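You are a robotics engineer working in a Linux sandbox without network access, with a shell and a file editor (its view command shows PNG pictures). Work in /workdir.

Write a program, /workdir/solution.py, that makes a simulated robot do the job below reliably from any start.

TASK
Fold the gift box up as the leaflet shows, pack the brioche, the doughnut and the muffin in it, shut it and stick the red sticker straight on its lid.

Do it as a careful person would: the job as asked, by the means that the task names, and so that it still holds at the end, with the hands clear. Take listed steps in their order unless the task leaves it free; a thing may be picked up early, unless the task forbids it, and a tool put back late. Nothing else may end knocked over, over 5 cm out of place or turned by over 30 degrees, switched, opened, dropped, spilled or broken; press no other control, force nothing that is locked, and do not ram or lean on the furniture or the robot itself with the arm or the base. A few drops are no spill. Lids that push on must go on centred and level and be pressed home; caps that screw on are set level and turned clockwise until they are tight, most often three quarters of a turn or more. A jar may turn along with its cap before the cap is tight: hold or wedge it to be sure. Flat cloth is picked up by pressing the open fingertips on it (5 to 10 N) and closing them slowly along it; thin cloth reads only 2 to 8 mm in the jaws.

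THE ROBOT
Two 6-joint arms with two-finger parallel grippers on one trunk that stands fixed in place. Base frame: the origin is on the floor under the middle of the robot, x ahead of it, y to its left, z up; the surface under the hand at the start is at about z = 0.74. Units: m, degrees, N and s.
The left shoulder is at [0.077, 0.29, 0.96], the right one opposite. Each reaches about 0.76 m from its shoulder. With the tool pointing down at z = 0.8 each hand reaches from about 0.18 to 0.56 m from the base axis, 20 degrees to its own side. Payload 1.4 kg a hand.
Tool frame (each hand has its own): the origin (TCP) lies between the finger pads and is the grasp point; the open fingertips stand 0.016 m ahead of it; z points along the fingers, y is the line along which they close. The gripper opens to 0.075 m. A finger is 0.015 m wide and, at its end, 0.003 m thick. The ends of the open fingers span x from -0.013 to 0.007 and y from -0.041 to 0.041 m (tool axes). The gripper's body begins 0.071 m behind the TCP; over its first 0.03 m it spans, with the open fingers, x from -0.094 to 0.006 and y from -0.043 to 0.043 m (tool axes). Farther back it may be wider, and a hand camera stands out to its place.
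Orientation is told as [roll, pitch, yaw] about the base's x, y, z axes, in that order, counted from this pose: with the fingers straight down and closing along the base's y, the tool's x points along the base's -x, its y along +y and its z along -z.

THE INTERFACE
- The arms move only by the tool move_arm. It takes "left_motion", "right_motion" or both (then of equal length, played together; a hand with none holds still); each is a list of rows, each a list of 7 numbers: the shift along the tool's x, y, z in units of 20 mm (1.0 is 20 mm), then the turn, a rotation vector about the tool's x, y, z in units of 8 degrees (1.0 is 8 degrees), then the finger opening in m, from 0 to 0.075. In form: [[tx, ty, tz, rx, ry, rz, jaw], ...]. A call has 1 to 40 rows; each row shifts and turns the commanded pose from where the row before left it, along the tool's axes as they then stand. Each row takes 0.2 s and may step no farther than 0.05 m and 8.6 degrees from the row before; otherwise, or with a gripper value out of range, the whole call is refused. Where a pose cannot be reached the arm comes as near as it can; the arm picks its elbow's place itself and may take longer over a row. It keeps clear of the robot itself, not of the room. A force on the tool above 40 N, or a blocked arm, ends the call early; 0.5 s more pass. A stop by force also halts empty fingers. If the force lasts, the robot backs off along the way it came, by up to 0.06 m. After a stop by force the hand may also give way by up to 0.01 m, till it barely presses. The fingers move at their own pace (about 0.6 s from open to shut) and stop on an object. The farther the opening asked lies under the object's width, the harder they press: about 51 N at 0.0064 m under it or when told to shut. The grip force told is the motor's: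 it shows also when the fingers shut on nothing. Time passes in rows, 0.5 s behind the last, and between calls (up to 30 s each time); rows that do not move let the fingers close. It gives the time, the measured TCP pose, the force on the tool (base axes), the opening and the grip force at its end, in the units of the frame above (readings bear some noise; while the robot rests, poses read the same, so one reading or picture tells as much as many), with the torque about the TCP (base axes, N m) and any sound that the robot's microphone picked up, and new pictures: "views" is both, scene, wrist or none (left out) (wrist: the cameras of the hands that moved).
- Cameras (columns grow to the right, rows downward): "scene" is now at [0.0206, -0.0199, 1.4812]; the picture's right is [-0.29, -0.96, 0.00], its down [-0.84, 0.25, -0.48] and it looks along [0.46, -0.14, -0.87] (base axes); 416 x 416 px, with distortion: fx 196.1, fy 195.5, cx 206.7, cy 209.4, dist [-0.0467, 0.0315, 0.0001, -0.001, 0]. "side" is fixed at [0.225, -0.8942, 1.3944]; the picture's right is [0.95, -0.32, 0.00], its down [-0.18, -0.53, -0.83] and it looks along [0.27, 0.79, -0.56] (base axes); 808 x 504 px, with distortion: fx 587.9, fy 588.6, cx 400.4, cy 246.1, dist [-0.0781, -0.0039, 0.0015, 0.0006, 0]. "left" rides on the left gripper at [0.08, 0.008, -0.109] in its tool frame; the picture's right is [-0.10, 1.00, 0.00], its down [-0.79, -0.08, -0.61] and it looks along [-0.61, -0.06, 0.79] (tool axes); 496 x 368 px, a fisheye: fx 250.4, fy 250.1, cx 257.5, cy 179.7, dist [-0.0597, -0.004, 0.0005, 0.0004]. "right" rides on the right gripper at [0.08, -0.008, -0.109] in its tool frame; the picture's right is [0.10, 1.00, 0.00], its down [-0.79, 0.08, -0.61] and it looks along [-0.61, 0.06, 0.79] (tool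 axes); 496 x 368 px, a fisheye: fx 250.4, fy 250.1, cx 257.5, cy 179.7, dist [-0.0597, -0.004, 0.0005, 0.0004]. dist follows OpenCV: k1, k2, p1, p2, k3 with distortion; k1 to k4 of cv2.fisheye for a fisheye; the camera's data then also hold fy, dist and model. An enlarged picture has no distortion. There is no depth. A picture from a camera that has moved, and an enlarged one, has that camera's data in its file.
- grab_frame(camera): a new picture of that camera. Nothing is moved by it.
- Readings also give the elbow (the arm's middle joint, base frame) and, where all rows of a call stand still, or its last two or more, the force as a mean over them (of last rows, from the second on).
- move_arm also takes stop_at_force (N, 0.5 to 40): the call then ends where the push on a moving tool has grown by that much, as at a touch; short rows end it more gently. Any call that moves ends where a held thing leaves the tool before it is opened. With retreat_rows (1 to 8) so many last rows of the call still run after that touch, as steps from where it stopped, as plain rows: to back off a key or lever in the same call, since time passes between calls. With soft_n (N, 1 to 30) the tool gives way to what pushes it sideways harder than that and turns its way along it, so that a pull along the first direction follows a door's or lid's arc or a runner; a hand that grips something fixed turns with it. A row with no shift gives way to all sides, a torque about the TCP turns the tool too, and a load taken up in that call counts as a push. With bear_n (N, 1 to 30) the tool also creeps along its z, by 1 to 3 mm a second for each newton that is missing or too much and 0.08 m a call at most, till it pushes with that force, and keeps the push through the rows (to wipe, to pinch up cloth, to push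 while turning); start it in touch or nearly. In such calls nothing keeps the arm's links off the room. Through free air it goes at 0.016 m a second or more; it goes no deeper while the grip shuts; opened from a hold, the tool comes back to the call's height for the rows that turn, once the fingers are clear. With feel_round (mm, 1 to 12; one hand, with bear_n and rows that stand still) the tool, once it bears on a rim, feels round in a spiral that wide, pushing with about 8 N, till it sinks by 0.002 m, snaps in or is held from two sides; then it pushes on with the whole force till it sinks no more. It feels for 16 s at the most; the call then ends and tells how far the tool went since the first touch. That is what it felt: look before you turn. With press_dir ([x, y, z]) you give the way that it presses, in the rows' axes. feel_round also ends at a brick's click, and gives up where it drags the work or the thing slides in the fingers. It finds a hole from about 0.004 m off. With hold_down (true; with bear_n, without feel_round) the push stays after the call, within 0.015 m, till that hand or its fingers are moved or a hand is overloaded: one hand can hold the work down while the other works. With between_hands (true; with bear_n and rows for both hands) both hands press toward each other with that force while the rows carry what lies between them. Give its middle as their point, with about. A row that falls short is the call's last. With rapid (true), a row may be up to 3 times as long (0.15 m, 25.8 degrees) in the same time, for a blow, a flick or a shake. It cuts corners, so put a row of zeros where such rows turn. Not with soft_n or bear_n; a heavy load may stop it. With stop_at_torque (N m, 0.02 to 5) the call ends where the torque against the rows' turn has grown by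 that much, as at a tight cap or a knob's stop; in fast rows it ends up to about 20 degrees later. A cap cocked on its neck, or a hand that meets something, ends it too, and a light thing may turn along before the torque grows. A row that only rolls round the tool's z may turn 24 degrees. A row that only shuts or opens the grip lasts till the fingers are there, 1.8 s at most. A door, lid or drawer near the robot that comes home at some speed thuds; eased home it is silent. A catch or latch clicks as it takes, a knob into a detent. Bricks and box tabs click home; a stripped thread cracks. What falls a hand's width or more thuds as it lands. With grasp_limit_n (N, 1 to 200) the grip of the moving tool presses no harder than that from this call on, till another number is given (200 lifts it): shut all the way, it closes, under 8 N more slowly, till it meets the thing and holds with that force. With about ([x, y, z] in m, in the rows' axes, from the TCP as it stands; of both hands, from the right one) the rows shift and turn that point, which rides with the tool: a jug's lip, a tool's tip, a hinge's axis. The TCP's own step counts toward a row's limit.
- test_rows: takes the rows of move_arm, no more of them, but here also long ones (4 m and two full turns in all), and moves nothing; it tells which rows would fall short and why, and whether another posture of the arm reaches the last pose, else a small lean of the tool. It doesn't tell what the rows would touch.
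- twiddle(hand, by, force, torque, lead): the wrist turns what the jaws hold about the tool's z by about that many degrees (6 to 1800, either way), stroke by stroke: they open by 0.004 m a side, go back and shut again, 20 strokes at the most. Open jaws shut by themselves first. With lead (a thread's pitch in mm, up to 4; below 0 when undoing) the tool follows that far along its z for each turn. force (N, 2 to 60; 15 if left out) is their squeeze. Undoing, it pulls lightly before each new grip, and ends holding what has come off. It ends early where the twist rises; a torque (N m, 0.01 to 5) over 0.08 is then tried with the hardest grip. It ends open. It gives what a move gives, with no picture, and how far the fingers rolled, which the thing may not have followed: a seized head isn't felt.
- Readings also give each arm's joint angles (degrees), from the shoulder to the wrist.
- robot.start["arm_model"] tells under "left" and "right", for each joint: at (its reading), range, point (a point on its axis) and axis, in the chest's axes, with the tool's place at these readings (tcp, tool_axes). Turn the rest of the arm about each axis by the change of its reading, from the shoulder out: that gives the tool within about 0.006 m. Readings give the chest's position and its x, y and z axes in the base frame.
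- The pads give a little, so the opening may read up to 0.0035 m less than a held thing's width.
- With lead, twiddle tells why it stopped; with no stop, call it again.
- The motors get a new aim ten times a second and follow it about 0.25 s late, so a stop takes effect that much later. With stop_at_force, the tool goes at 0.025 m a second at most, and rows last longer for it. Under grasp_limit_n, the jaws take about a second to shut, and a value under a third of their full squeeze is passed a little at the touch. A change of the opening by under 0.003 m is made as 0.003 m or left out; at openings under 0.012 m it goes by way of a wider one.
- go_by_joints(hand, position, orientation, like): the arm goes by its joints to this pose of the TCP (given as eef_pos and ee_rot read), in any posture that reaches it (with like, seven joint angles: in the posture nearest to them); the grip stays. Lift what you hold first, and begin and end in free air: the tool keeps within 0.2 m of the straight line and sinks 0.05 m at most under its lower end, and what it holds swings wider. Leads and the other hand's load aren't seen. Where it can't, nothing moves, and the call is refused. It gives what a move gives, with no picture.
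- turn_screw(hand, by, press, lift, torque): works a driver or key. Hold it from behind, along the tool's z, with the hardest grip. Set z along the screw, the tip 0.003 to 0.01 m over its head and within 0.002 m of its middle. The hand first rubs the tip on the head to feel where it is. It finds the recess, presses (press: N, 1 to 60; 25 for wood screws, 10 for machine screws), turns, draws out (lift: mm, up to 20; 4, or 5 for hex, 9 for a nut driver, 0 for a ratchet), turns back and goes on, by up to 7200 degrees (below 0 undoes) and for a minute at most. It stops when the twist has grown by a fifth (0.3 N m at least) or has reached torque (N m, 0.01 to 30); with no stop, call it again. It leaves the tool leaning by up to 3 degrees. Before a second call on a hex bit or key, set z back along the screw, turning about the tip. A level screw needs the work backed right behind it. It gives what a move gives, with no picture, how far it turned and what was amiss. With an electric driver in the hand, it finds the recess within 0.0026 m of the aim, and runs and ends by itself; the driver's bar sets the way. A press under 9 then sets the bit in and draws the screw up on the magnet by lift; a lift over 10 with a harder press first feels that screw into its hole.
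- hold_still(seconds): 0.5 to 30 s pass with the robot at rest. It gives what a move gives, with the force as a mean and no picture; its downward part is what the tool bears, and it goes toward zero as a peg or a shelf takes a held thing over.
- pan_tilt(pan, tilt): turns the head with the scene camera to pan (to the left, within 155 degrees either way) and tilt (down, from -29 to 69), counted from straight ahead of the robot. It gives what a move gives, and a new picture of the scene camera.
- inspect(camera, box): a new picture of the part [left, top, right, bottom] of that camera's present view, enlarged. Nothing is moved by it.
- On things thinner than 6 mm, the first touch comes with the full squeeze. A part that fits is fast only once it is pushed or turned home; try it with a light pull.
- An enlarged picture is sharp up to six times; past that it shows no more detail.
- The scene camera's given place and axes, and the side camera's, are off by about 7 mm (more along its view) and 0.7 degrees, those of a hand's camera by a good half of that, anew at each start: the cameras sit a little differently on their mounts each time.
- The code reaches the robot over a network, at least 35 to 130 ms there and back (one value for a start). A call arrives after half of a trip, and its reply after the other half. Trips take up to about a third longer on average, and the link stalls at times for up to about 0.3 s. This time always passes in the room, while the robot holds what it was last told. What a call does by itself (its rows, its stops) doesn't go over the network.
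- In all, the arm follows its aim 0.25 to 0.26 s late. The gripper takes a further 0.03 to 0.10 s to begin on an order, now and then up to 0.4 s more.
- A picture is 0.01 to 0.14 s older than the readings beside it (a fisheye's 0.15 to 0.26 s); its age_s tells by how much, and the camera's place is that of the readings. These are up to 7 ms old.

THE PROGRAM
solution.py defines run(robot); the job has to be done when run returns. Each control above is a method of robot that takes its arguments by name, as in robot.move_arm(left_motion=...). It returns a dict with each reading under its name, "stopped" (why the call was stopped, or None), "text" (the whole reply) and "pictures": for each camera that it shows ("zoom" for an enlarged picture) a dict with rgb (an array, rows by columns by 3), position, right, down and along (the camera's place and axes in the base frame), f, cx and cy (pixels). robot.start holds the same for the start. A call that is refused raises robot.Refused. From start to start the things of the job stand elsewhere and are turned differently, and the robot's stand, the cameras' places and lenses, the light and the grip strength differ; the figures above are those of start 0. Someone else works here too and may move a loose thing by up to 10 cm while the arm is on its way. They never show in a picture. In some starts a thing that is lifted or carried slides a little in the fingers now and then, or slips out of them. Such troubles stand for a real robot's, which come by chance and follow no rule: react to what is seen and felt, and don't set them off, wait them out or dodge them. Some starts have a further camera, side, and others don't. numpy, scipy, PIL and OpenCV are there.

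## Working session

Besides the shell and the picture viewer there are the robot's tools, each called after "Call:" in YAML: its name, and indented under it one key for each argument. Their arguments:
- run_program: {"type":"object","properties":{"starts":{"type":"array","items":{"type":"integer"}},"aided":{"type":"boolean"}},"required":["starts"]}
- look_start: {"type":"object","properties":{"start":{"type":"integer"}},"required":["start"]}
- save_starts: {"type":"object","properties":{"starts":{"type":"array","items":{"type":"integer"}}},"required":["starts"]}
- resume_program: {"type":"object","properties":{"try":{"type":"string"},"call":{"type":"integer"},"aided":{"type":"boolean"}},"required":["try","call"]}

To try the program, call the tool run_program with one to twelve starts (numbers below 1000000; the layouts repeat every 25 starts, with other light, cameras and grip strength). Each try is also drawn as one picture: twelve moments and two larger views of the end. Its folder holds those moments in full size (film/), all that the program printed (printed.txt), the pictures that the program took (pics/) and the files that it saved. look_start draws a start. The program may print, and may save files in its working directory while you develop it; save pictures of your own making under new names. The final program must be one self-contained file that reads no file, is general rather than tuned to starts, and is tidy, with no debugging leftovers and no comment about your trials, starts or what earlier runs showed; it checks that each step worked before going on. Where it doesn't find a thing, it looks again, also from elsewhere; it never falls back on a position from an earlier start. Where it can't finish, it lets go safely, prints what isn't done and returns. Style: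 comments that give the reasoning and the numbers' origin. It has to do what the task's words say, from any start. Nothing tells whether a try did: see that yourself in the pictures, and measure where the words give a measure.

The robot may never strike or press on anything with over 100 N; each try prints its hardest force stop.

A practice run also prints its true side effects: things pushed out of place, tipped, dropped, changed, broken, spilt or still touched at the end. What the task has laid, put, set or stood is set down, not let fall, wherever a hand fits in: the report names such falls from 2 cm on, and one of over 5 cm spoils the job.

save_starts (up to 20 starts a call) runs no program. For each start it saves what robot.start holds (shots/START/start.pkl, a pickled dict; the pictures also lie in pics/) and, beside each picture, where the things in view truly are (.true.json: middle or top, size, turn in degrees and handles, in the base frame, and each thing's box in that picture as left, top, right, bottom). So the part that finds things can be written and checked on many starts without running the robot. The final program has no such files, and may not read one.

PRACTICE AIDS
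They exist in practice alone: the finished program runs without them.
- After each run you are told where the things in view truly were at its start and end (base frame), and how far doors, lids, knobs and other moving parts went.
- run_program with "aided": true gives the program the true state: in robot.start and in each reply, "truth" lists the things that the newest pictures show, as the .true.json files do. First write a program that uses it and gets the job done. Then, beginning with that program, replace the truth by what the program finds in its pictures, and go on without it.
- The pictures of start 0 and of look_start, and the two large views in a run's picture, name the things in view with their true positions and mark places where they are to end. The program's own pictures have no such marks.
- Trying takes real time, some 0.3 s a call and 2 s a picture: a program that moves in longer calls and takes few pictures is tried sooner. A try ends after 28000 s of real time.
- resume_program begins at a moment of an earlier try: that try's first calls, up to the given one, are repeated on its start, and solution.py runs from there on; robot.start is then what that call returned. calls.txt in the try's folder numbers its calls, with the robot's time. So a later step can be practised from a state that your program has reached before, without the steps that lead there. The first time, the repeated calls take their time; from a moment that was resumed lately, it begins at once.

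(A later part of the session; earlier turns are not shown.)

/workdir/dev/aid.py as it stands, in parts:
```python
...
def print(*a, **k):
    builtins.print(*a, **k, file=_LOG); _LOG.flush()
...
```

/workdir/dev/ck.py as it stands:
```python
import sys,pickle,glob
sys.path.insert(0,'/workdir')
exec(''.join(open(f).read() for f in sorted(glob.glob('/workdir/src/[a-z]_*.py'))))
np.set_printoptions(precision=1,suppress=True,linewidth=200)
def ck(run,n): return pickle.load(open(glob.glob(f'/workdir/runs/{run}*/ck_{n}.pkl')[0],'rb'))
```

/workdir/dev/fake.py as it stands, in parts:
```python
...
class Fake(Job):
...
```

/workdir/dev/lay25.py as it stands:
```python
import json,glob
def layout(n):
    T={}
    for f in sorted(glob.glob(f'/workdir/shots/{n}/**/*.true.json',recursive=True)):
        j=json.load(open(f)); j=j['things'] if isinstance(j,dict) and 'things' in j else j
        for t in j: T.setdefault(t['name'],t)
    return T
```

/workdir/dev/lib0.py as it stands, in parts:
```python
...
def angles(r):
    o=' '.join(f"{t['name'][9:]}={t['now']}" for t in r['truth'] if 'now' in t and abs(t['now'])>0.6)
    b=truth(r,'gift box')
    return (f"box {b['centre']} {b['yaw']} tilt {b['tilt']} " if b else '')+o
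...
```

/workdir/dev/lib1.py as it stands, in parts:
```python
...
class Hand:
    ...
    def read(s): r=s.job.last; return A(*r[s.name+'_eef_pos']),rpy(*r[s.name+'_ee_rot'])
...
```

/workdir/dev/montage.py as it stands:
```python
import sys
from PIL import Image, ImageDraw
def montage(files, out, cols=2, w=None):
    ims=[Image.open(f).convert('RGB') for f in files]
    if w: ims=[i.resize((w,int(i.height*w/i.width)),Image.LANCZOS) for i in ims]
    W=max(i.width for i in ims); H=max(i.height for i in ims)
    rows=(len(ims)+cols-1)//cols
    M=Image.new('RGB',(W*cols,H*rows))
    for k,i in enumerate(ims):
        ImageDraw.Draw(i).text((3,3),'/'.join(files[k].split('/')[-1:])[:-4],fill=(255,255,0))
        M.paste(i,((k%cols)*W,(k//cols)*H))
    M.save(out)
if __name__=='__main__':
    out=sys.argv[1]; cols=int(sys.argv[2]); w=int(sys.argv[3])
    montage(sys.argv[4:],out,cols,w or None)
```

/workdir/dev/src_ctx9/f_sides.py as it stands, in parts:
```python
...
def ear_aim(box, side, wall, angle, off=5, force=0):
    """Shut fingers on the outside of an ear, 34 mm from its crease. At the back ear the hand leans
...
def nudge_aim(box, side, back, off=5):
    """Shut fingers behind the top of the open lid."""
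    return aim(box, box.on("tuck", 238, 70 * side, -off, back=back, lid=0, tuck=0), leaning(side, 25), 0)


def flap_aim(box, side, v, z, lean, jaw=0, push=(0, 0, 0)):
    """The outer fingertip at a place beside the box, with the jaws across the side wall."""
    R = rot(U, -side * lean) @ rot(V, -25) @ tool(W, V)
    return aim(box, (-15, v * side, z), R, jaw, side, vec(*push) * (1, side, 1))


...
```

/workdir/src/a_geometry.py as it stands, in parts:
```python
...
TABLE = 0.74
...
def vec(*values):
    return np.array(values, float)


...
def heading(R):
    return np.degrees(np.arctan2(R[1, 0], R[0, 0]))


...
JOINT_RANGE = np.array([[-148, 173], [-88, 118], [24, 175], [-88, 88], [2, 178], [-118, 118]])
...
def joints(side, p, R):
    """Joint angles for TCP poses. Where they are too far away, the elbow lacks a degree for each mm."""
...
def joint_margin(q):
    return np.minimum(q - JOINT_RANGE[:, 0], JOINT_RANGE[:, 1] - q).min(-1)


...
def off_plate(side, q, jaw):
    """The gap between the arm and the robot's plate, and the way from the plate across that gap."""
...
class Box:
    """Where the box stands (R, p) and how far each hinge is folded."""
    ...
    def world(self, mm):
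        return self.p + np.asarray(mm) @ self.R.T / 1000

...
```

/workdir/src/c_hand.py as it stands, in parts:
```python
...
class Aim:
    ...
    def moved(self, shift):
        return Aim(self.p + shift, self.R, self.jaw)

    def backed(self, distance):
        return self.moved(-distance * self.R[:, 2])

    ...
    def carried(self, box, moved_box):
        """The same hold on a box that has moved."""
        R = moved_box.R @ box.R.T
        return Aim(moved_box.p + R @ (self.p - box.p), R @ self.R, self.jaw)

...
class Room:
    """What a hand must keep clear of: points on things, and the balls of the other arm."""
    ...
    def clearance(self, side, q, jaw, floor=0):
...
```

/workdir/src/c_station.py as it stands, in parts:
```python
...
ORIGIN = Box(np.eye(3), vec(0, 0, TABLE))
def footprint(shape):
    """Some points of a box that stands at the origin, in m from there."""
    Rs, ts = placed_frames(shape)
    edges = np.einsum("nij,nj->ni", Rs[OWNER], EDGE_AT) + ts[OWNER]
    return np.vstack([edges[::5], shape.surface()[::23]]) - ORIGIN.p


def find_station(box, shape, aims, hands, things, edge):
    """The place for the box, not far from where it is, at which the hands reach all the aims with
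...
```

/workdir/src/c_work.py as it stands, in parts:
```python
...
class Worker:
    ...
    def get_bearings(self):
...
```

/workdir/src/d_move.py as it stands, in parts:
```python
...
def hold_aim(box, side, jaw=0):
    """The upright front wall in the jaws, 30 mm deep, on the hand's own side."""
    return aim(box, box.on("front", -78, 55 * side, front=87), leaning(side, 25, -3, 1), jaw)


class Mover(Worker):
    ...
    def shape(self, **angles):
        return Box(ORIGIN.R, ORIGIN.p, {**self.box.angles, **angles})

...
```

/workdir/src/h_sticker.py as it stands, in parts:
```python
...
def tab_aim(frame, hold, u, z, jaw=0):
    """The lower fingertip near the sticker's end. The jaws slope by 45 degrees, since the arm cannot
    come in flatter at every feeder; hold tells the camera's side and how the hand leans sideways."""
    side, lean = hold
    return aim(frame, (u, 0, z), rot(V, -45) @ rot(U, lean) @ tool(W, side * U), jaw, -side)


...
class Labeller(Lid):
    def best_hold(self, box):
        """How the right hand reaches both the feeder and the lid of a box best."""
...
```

```bash
cd /workdir && cat > dev/why.py <<'E'
import sys; A=sys.argv[1:]; sys.argv=sys.argv[:1]
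exec(open('/workdir/dev/fake.py').read())
def setup(n):
    global J
    J=Fake(n); J.verbose=False; J.costs=[]; J.moves=J.slides=0; J.done=0; J.get_bearings(); return J
def explain(J,shape,aims,things=None):
    things=J.fixed if things is None else things
    t,c=find_station(J.box,shape,aims,J.hands,things,J.edge); out=[]
    for side,g in aims:
        g2=g.carried(ORIGIN,t); q=joints(side,g2.p,g2.R); m=np.minimum(q-JOINT_RANGE[:,0],JOINT_RANGE[:,1]-q)
        opts={f'j{m.argmin()+1}':m.min(),'T':1000*Room(things).clearance(side,q,g.jaw),'P':1000*off_plate(side,q,g.jaw)[0]}
        k=min(opts,key=opts.get); out.append(f'{len(out)}:{opts[k]:.0f}{k}' if opts[k]<18 else '')
    gap=cKDTree(things[:,:2]).query((t.p+footprint(shape)@t.R.T)[:,:2])[0].min()
    return f'{t.p[:2]*1000} {heading(t.R):.0f} cost {c:.1f} gap {gap*1000:.0f} '+' '.join(o for o in out if o)
E
cat > dev/t1.py <<'E'
exec(open('/workdir/dev/why.py').read())
for n in (16,23,4,20,11,9,24):
    J=setup(n); J.box.angles.update(front=80,back=63,lid=3); J.box=Box(np.eye(3),vec(.4,0,TABLE),J.box.angles)
    for side in (1,-1):
        upright = J.shape(back=85)
        aims = [ear_aim(upright, side, wall, angle) for wall in ("back", "front") for angle in (0, 80, 150)]
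        aims += [flap_aim(upright, side, *place) for place in ((272, 28, 50), (255, 14, 50), (120, 42, 50))]
        aims += [flap_aim(upright, side, 117, 14, 0, 0, (0, 0, -20)), nudge_aim(upright, side, 75, 22).moved(0.04 * W)]
        aims=[(side,g) for g in aims]+[(-side,hold_aim(upright,-side))]
        print(n,side,explain(J,upright,aims))
        if n==16 and side==-1: print('  free',explain(J,upright,aims,np.zeros((1,3))))
E
python3 dev/t1.py
```

```text
16 1 [414.  80.] 7 cost 6.8 gap 93 2:15j6 5:14j6 10:13j4
16 -1 [400.   0.] 0 cost inf gap 17 1:-10T 2:10j6 3:3T 4:7T 5:8j6 6:-12T 7:-14T 8:12T 10:9j4
  free [400.   0.] 0 cost 4.5 gap 339 2:10j6 3:18j6 4:15j6 5:8j6 10:9j4
23 1 [414.  80.] 7 cost 6.8 gap 71 2:15j6 5:14j6 10:13j4
23 -1 [400.   0.] 0 cost inf gap 1 0:-11T 1:-16T 2:10j6 3:-3T 4:-4T 5:6T 6:-11T 7:-16T 8:-6T 10:9j4
4 1 [400.   0.] 0 cost 4.5 gap 151 2:10j6 3:18j6 4:15j6 5:8j6 10:9j4
4 -1 [402.  20.] 0 cost 12.5 gap 171 1:15j6 2:7j6 3:13j6 4:11j6 5:5j6 10:8j4
20 1 [400.   0.] 0 cost 4.5 gap 44 2:10j6 3:18j6 4:15j6 5:8j6 10:9j4
20 -1 [390. 100.] 0 cost 39.3 gap 144 0:9j6 1:2j6 2:-4j6 3:-3j6 4:-3j6 5:-8j6 6:-2T 7:-2T 10:1j6
11 1 [400.   0.] 0 cost 4.5 gap 168 2:10j6 3:18j6 4:15j6 5:8j6 10:9j4
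11 -1 [400.   0.] 0 cost 4.5 gap 168 2:10j6 3:18j6 4:15j6 5:8j6 10:9j4
9 1 [400.   0.] 0 cost 4.5 gap 56 2:10j6 3:18j6 4:15j6 5:8j6 10:9j4
9 -1 [378.  40.] 0 cost 25.4 gap 101 1:11j6 2:3j6 3:7j6 4:6j6 5:0j6 6:-2T 7:1T 10:7j6
24 1 [426.  60.] 7 cost 8.0 gap 145 2:12j6 4:17j6 5:11j6 10:11j4
24 -1 [426. -60.] -7 cost 8.0 gap 105 2:12j6 4:17j6 5:11j6 6:12T 10:11j4
```

```bash
cd /workdir && python3 - <<'E'
exec(open('dev/lay25.py').read())
T=layout(16)
for k,t in T.items():
    if not k.startswith('gift box '): print(k,{a:b for a,b in t.items() if a in('centre','size','yaw')})
E
ls shots/16/pics shots/23/pics; python3 dev/montage.py dev/m.png 2 760 shots/16/pics/*scene.png shots/23/pics/*scene.png shots/20/pics/*scene.png shots/24/pics/*scene.png
```

```text
gift box {'centre': [0.356, 0.003, 0.741], 'size': [0.231, 0.104, 0.002], 'yaw': -102.0}
brioche {'centre': [0.345, 0.345, 0.757]}
doughnut {'centre': [0.436, 0.346, 0.758]}
muffin {'centre': [0.525, 0.342, 0.758]}
red sticker {'centre': [0.307, -0.347, 0.815], 'size': [0.06, 0.07, 0.0], 'yaw': -66.0}
label feeder {'centre': [0.351, -0.328, 0.777], 'size': [0.12, 0.118, 0.075], 'yaw': -66.0}
cocoa bun packet {'centre': [0.405, -0.59, 0.819], 'size': [0.114, 0.042, 0.158], 'yaw': -90.0}
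green label clip {'centre': [0.31, -0.645, 0.777], 'size': [0.062, 0.01, 0.03], 'yaw': -90.0}
sugared bun packet {'centre': [0.495, -0.59, 0.819], 'size': [0.114, 0.042, 0.158], 'yaw': -85.0}
shots/16/pics:
000_left.json
000_left.png
000_left.true.json
000_right.json
000_right.png
000_right.true.json
000_scene.json
000_scene.png
000_scene.true.json
000_side.json
000_side.png
000_side.true.json

shots/23/pics:
000_left.json
000_left.png
000_left.true.json
000_right.json
000_right.png
000_right.true.json
000_scene.json
000_scene.png
000_scene.true.json
000_side.json
000_side.png
000_side.true.json
```

View /workdir/dev/m.png

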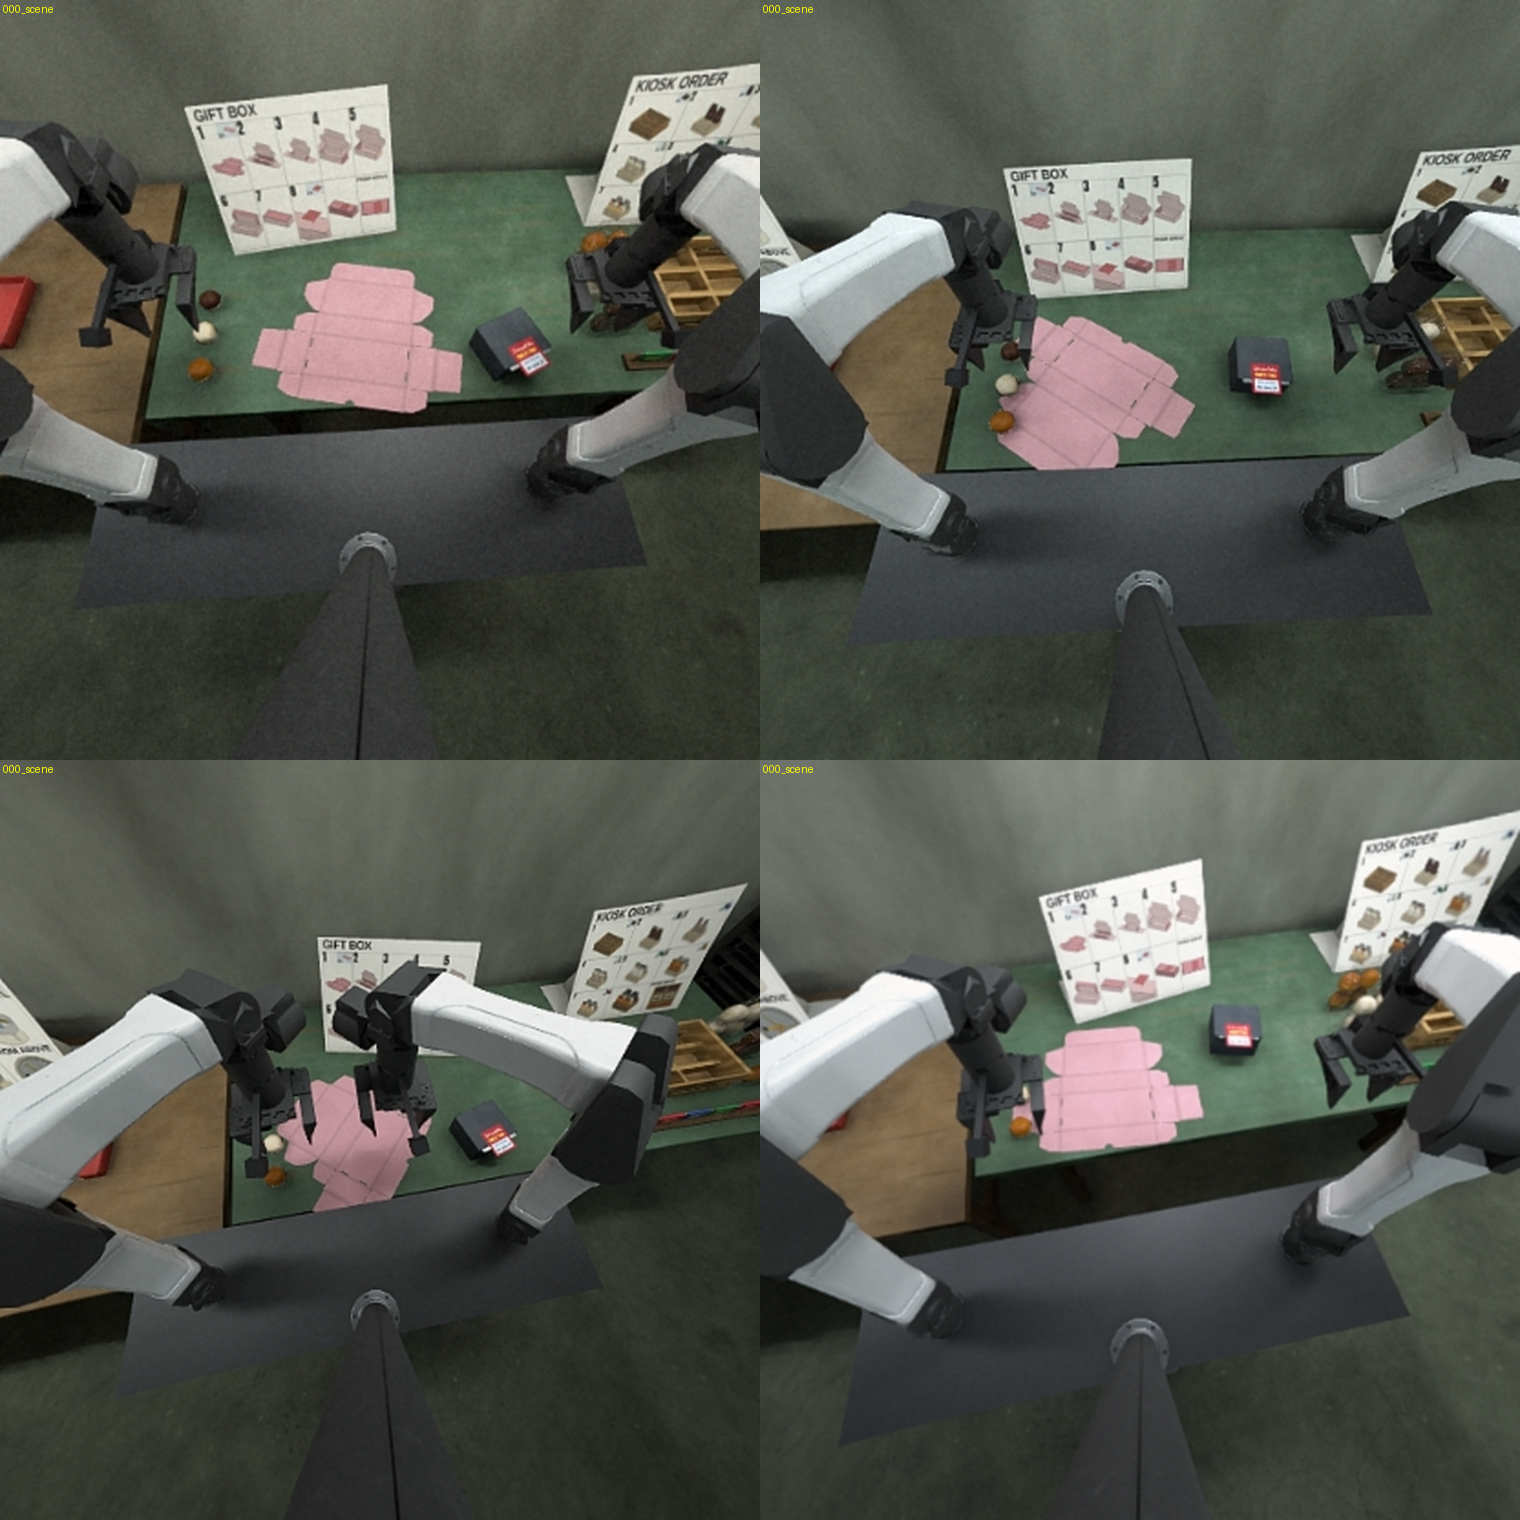

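```bash
cd /workdir && cat > dev/t1.py <<'E'
exec(open('/workdir/dev/why.py').read())
for n in (16,23,20,9,10,14,24,15):
    J=setup(n); J.box.angles.update(front=80,back=63,lid=3); J.box=Box(np.eye(3),vec(.45,0.2,TABLE),J.box.angles)
    side=-1
    upright = J.shape(back=85); H=[(-side,hold_aim(upright,-side))]
    for wall in ('back','front'):
        aims = [ear_aim(upright, side, wall, 0,16).backed(.04)]+[ear_aim(upright, side, wall, angle) for angle in (0, 80, 150)]
        print(n,wall,explain(J,upright,[(side,g) for g in aims]+H))
    aims = [flap_aim(upright, side, *place) for place in ((272, 28, 50), (255, 14, 50), (120, 42, 50))]
    aims += [flap_aim(upright, side, 117, 14, 0, 0, (0, 0, -20)), nudge_aim(upright, side, 75, 22).moved(0.04 * W)]
    print(n,'roll',explain(J,upright,[(side,g) for g in aims]+H))
E
python3 dev/t1.py
```

```text
16 back [414.  80.] 15 cost 6.5 gap 103 3:17j6
16 front [450. 160.] 22 cost 5.5 gap 131 
16 roll [378. 140.] 0 cost 35.1 gap 156 0:-3T 1:2T 4:-6j3
23 back [414.  80.] 15 cost 6.5 gap 75 3:17j6
23 front [450. 160.] 22 cost 5.5 gap 79 
23 roll [450. 200.] 0 cost inf gap 146 4:-95j3
20 back [414.  80.] 15 cost 6.5 gap 141 3:17j6
20 front [450. 160.] 22 cost 5.5 gap 81 
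20 roll [378. 120.] 0 cost 26.1 gap 164 0:2T 1:11T 4:-2j6
9 back [414.  80.] 15 cost 6.5 gap 110 3:17j6
9 front [450. 160.] 22 cost 5.5 gap 131 
9 roll [414. -40.] -7 cost 10.5 gap 26 0:16T 4:12j6
10 back [366. 120.] 22 cost 6.8 gap 111 0:16j3 3:18j6
10 front [450. 160.] 22 cost 5.5 gap 126 
10 roll [390.  40.] 0 cost 12.0 gap 60 0:16T 4:8j6
14 back [366. 120.] 22 cost 6.8 gap 114 0:16j3 3:18j6
14 front [450. 160.] 22 cost 5.5 gap 125 
14 roll [390.  40.] 0 cost 12.0 gap 45 0:14T 4:8j6
24 back [462.  40.] 7 cost 6.9 gap 115 3:16j6
24 front [450. 160.] 22 cost 5.5 gap 231 
24 roll [426. -40.] -7 cost 9.8 gap 110 4:12j6
15 back [414.  80.] 15 cost 6.5 gap 243 3:17j6
15 front [450. 160.] 22 cost 5.5 gap 181 
15 roll [390.  20.] 0 cost 10.5 gap 215 4:10j6
```

```bash
cd /workdir && cat > dev/t1.py <<'E'
exec(open('/workdir/dev/why.py').read())
for n in range(25):
    J=setup(n); f=J.sticker; out=[]
    feeder = f.world(np.mgrid[-35:111:14.5, -60:61:15, -75:1:25].reshape(3, -1).T)
    wall=J.fixed[J.fixed[:,1]<f.p[1]-.179]
    pack=np.mgrid[J.edge+.13:.8:.02,0:1,0:.17:.02].reshape(3,-1).T+vec(0,J.left_edge-.983,TABLE)
    rows=[]
    for hold in product((1,-1),range(-45,46,5)):
        goals=[tab_aim(f,hold,u,z,j) for u,z,j in ((-40,80,0),(-18.5,5,4),(-26,-12,36))]+[tab_aim(f,hold,-34,-12,36).backed(.04)]
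        q=joints(-1,np.array([g.p for g in goals]),np.array([g.R for g in goals]))
        rows.append((hold,joint_margin(q).min(),1000*off_plate(-1,q,.036)[0].min(),1000*Room(wall).clearance(-1,q,.036).min(),1000*Room(pack).clearance(-1,q,.036).min(),1000*Room(np.zeros((1,3))).clearance(-1,q,.036,TABLE).min()))
    a=max(rows,key=lambda r:min(r[1],r[2],r[3],20)-abs(r[0][1])/10); b=max(rows,key=lambda r:min(r[1],r[2],r[4],20)-abs(r[0][1])/10)
    print(n,f.p[:2]*1000,round(heading(f.R)),'wall',a[0],np.round(a[1:4]),'| true',b[0],np.round([b[1],b[2],b[4]]),'| used',J.best_hold(Box(np.eye(3),vec(.38,-.05,TABLE))))
E
python3 dev/t1.py
```

```text
0 [ 411. -456.] -6 wall (1, 0) [ 26.  86. 800.] | true (1, 0) [ 26.  86. 800.] | used (-1, -30)
1 [ 218. -483.] -8 wall (1, 0) [ 23.  21. 800.] | true (1, 0) [ 23.  21. 800.] | used (1, 30)
2 [ 235. -383.] -29 wall (-1, -45) [ 23.   4. 778.] | true (-1, -45) [ 23.   4. 778.] | used (-1, -10)
3 [ 285. -377.] 4 wall (1, 15) [23. -5.  9.] | true (1, 35) [24. 12. 19.] | used (1, 15)
4 [ 267. -427.] -14 wall (-1, -45) [ 13.  -1. 778.] | true (1, 45) [ 18.  20. 778.] | used (-1, -20)
5 [ 399. -402.] 24 wall (1, 0) [42. 73. 32.] | true (1, 0) [42. 73. 33.] | used (1, 25)
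6 [ 502. -349.] -39 wall (-1, 0) [ 52. 156. 800.] | true (-1, 0) [ 52. 156. 800.] | used (-1, 0)
7 [ 429. -406.] -39 wall (-1, 0) [ 30.  94. 800.] | true (-1, 0) [ 30.  94. 800.] | used (-1, 0)
8 [ 474. -385.] -37 wall (-1, 0) [ 40. 131. 800.] | true (-1, 0) [ 40. 131. 800.] | used (-1, 0)
9 [ 467. -347.] 29 wall (1, 0) [ 48. 124.  24.] | true (1, 0) [ 48. 124.  30.] | used (-1, -35)
10 [ 527. -259.] -3 wall (1, 0) [ 25. 161. 800.] | true (1, 0) [ 25. 161. 800.] | used (-1, 0)
11 [ 468. -466.] -33 wall (1, 0) [ 22. 122. 800.] | true (1, 0) [ 22. 122. 800.] | used (-1, 0)
12 [ 374. -492.] -13 wall (1, 0) [ 23.  60. 800.] | true (1, 0) [ 23.  60. 800.] | used (-1, 0)
13 [ 328. -447.] 30 wall (1, -5) [43. 22. 29.] | true (1, 0) [ 38.  27. 800.] | used (1, 25)
14 [ 524. -257.] 17 wall (1, 0) [ 39. 178.  45.] | true (1, 0) [ 39. 178. 800.] | used (-1, 0)
15 [ 352. -507.] 12 wall (1, 0) [44. 51. 55.] | true (1, 0) [ 44.  51. 800.] | used (1, 20)
16 [ 307. -347.] 24 wall (1, 5) [24. 16. 22.] | true (1, 15) [ 35.  23. 800.] | used (1, 25)
17 [ 496. -321.] -21 wall (-1, 0) [ 37. 152. 800.] | true (-1, 0) [ 37. 152. 800.] | used (-1, 0)
18 [ 473. -453.] -20 wall (1, 0) [ 28. 125. 800.] | true (1, 0) [ 28. 125. 800.] | used (-1, 0)
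19 [ 302. -383.] 19 wall (1, 5) [27. 13. 22.] | true (1, 15) [ 34.  26. 800.] | used (1, 20)
20 [ 269. -365.] 17 wall (1, 10) [ 25. -11.   2.] | true (1, 35) [ 14.  17. 791.] | used (1, 20)
21 [ 529. -349.] 0 wall (1, 0) [ 38. 166. 800.] | true (1, 0) [ 38. 166. 800.] | used (-1, 0)
22 [ 497. -392.] 16 wall (1, 0) [ 48. 156.  46.] | true (1, 0) [ 48. 156. 800.] | used (-1, -30)
23 [ 348. -281.] -7 wall (-1, -20) [ 23.  39. 800.] | true (-1, -20) [ 23.  39. 800.] | used (-1, -20)
24 [ 569. -365.] -14 wall (1, 0) [ 26. 188. 800.] | true (1, 0) [ 26. 188. 800.] | used (-1, 0)
```

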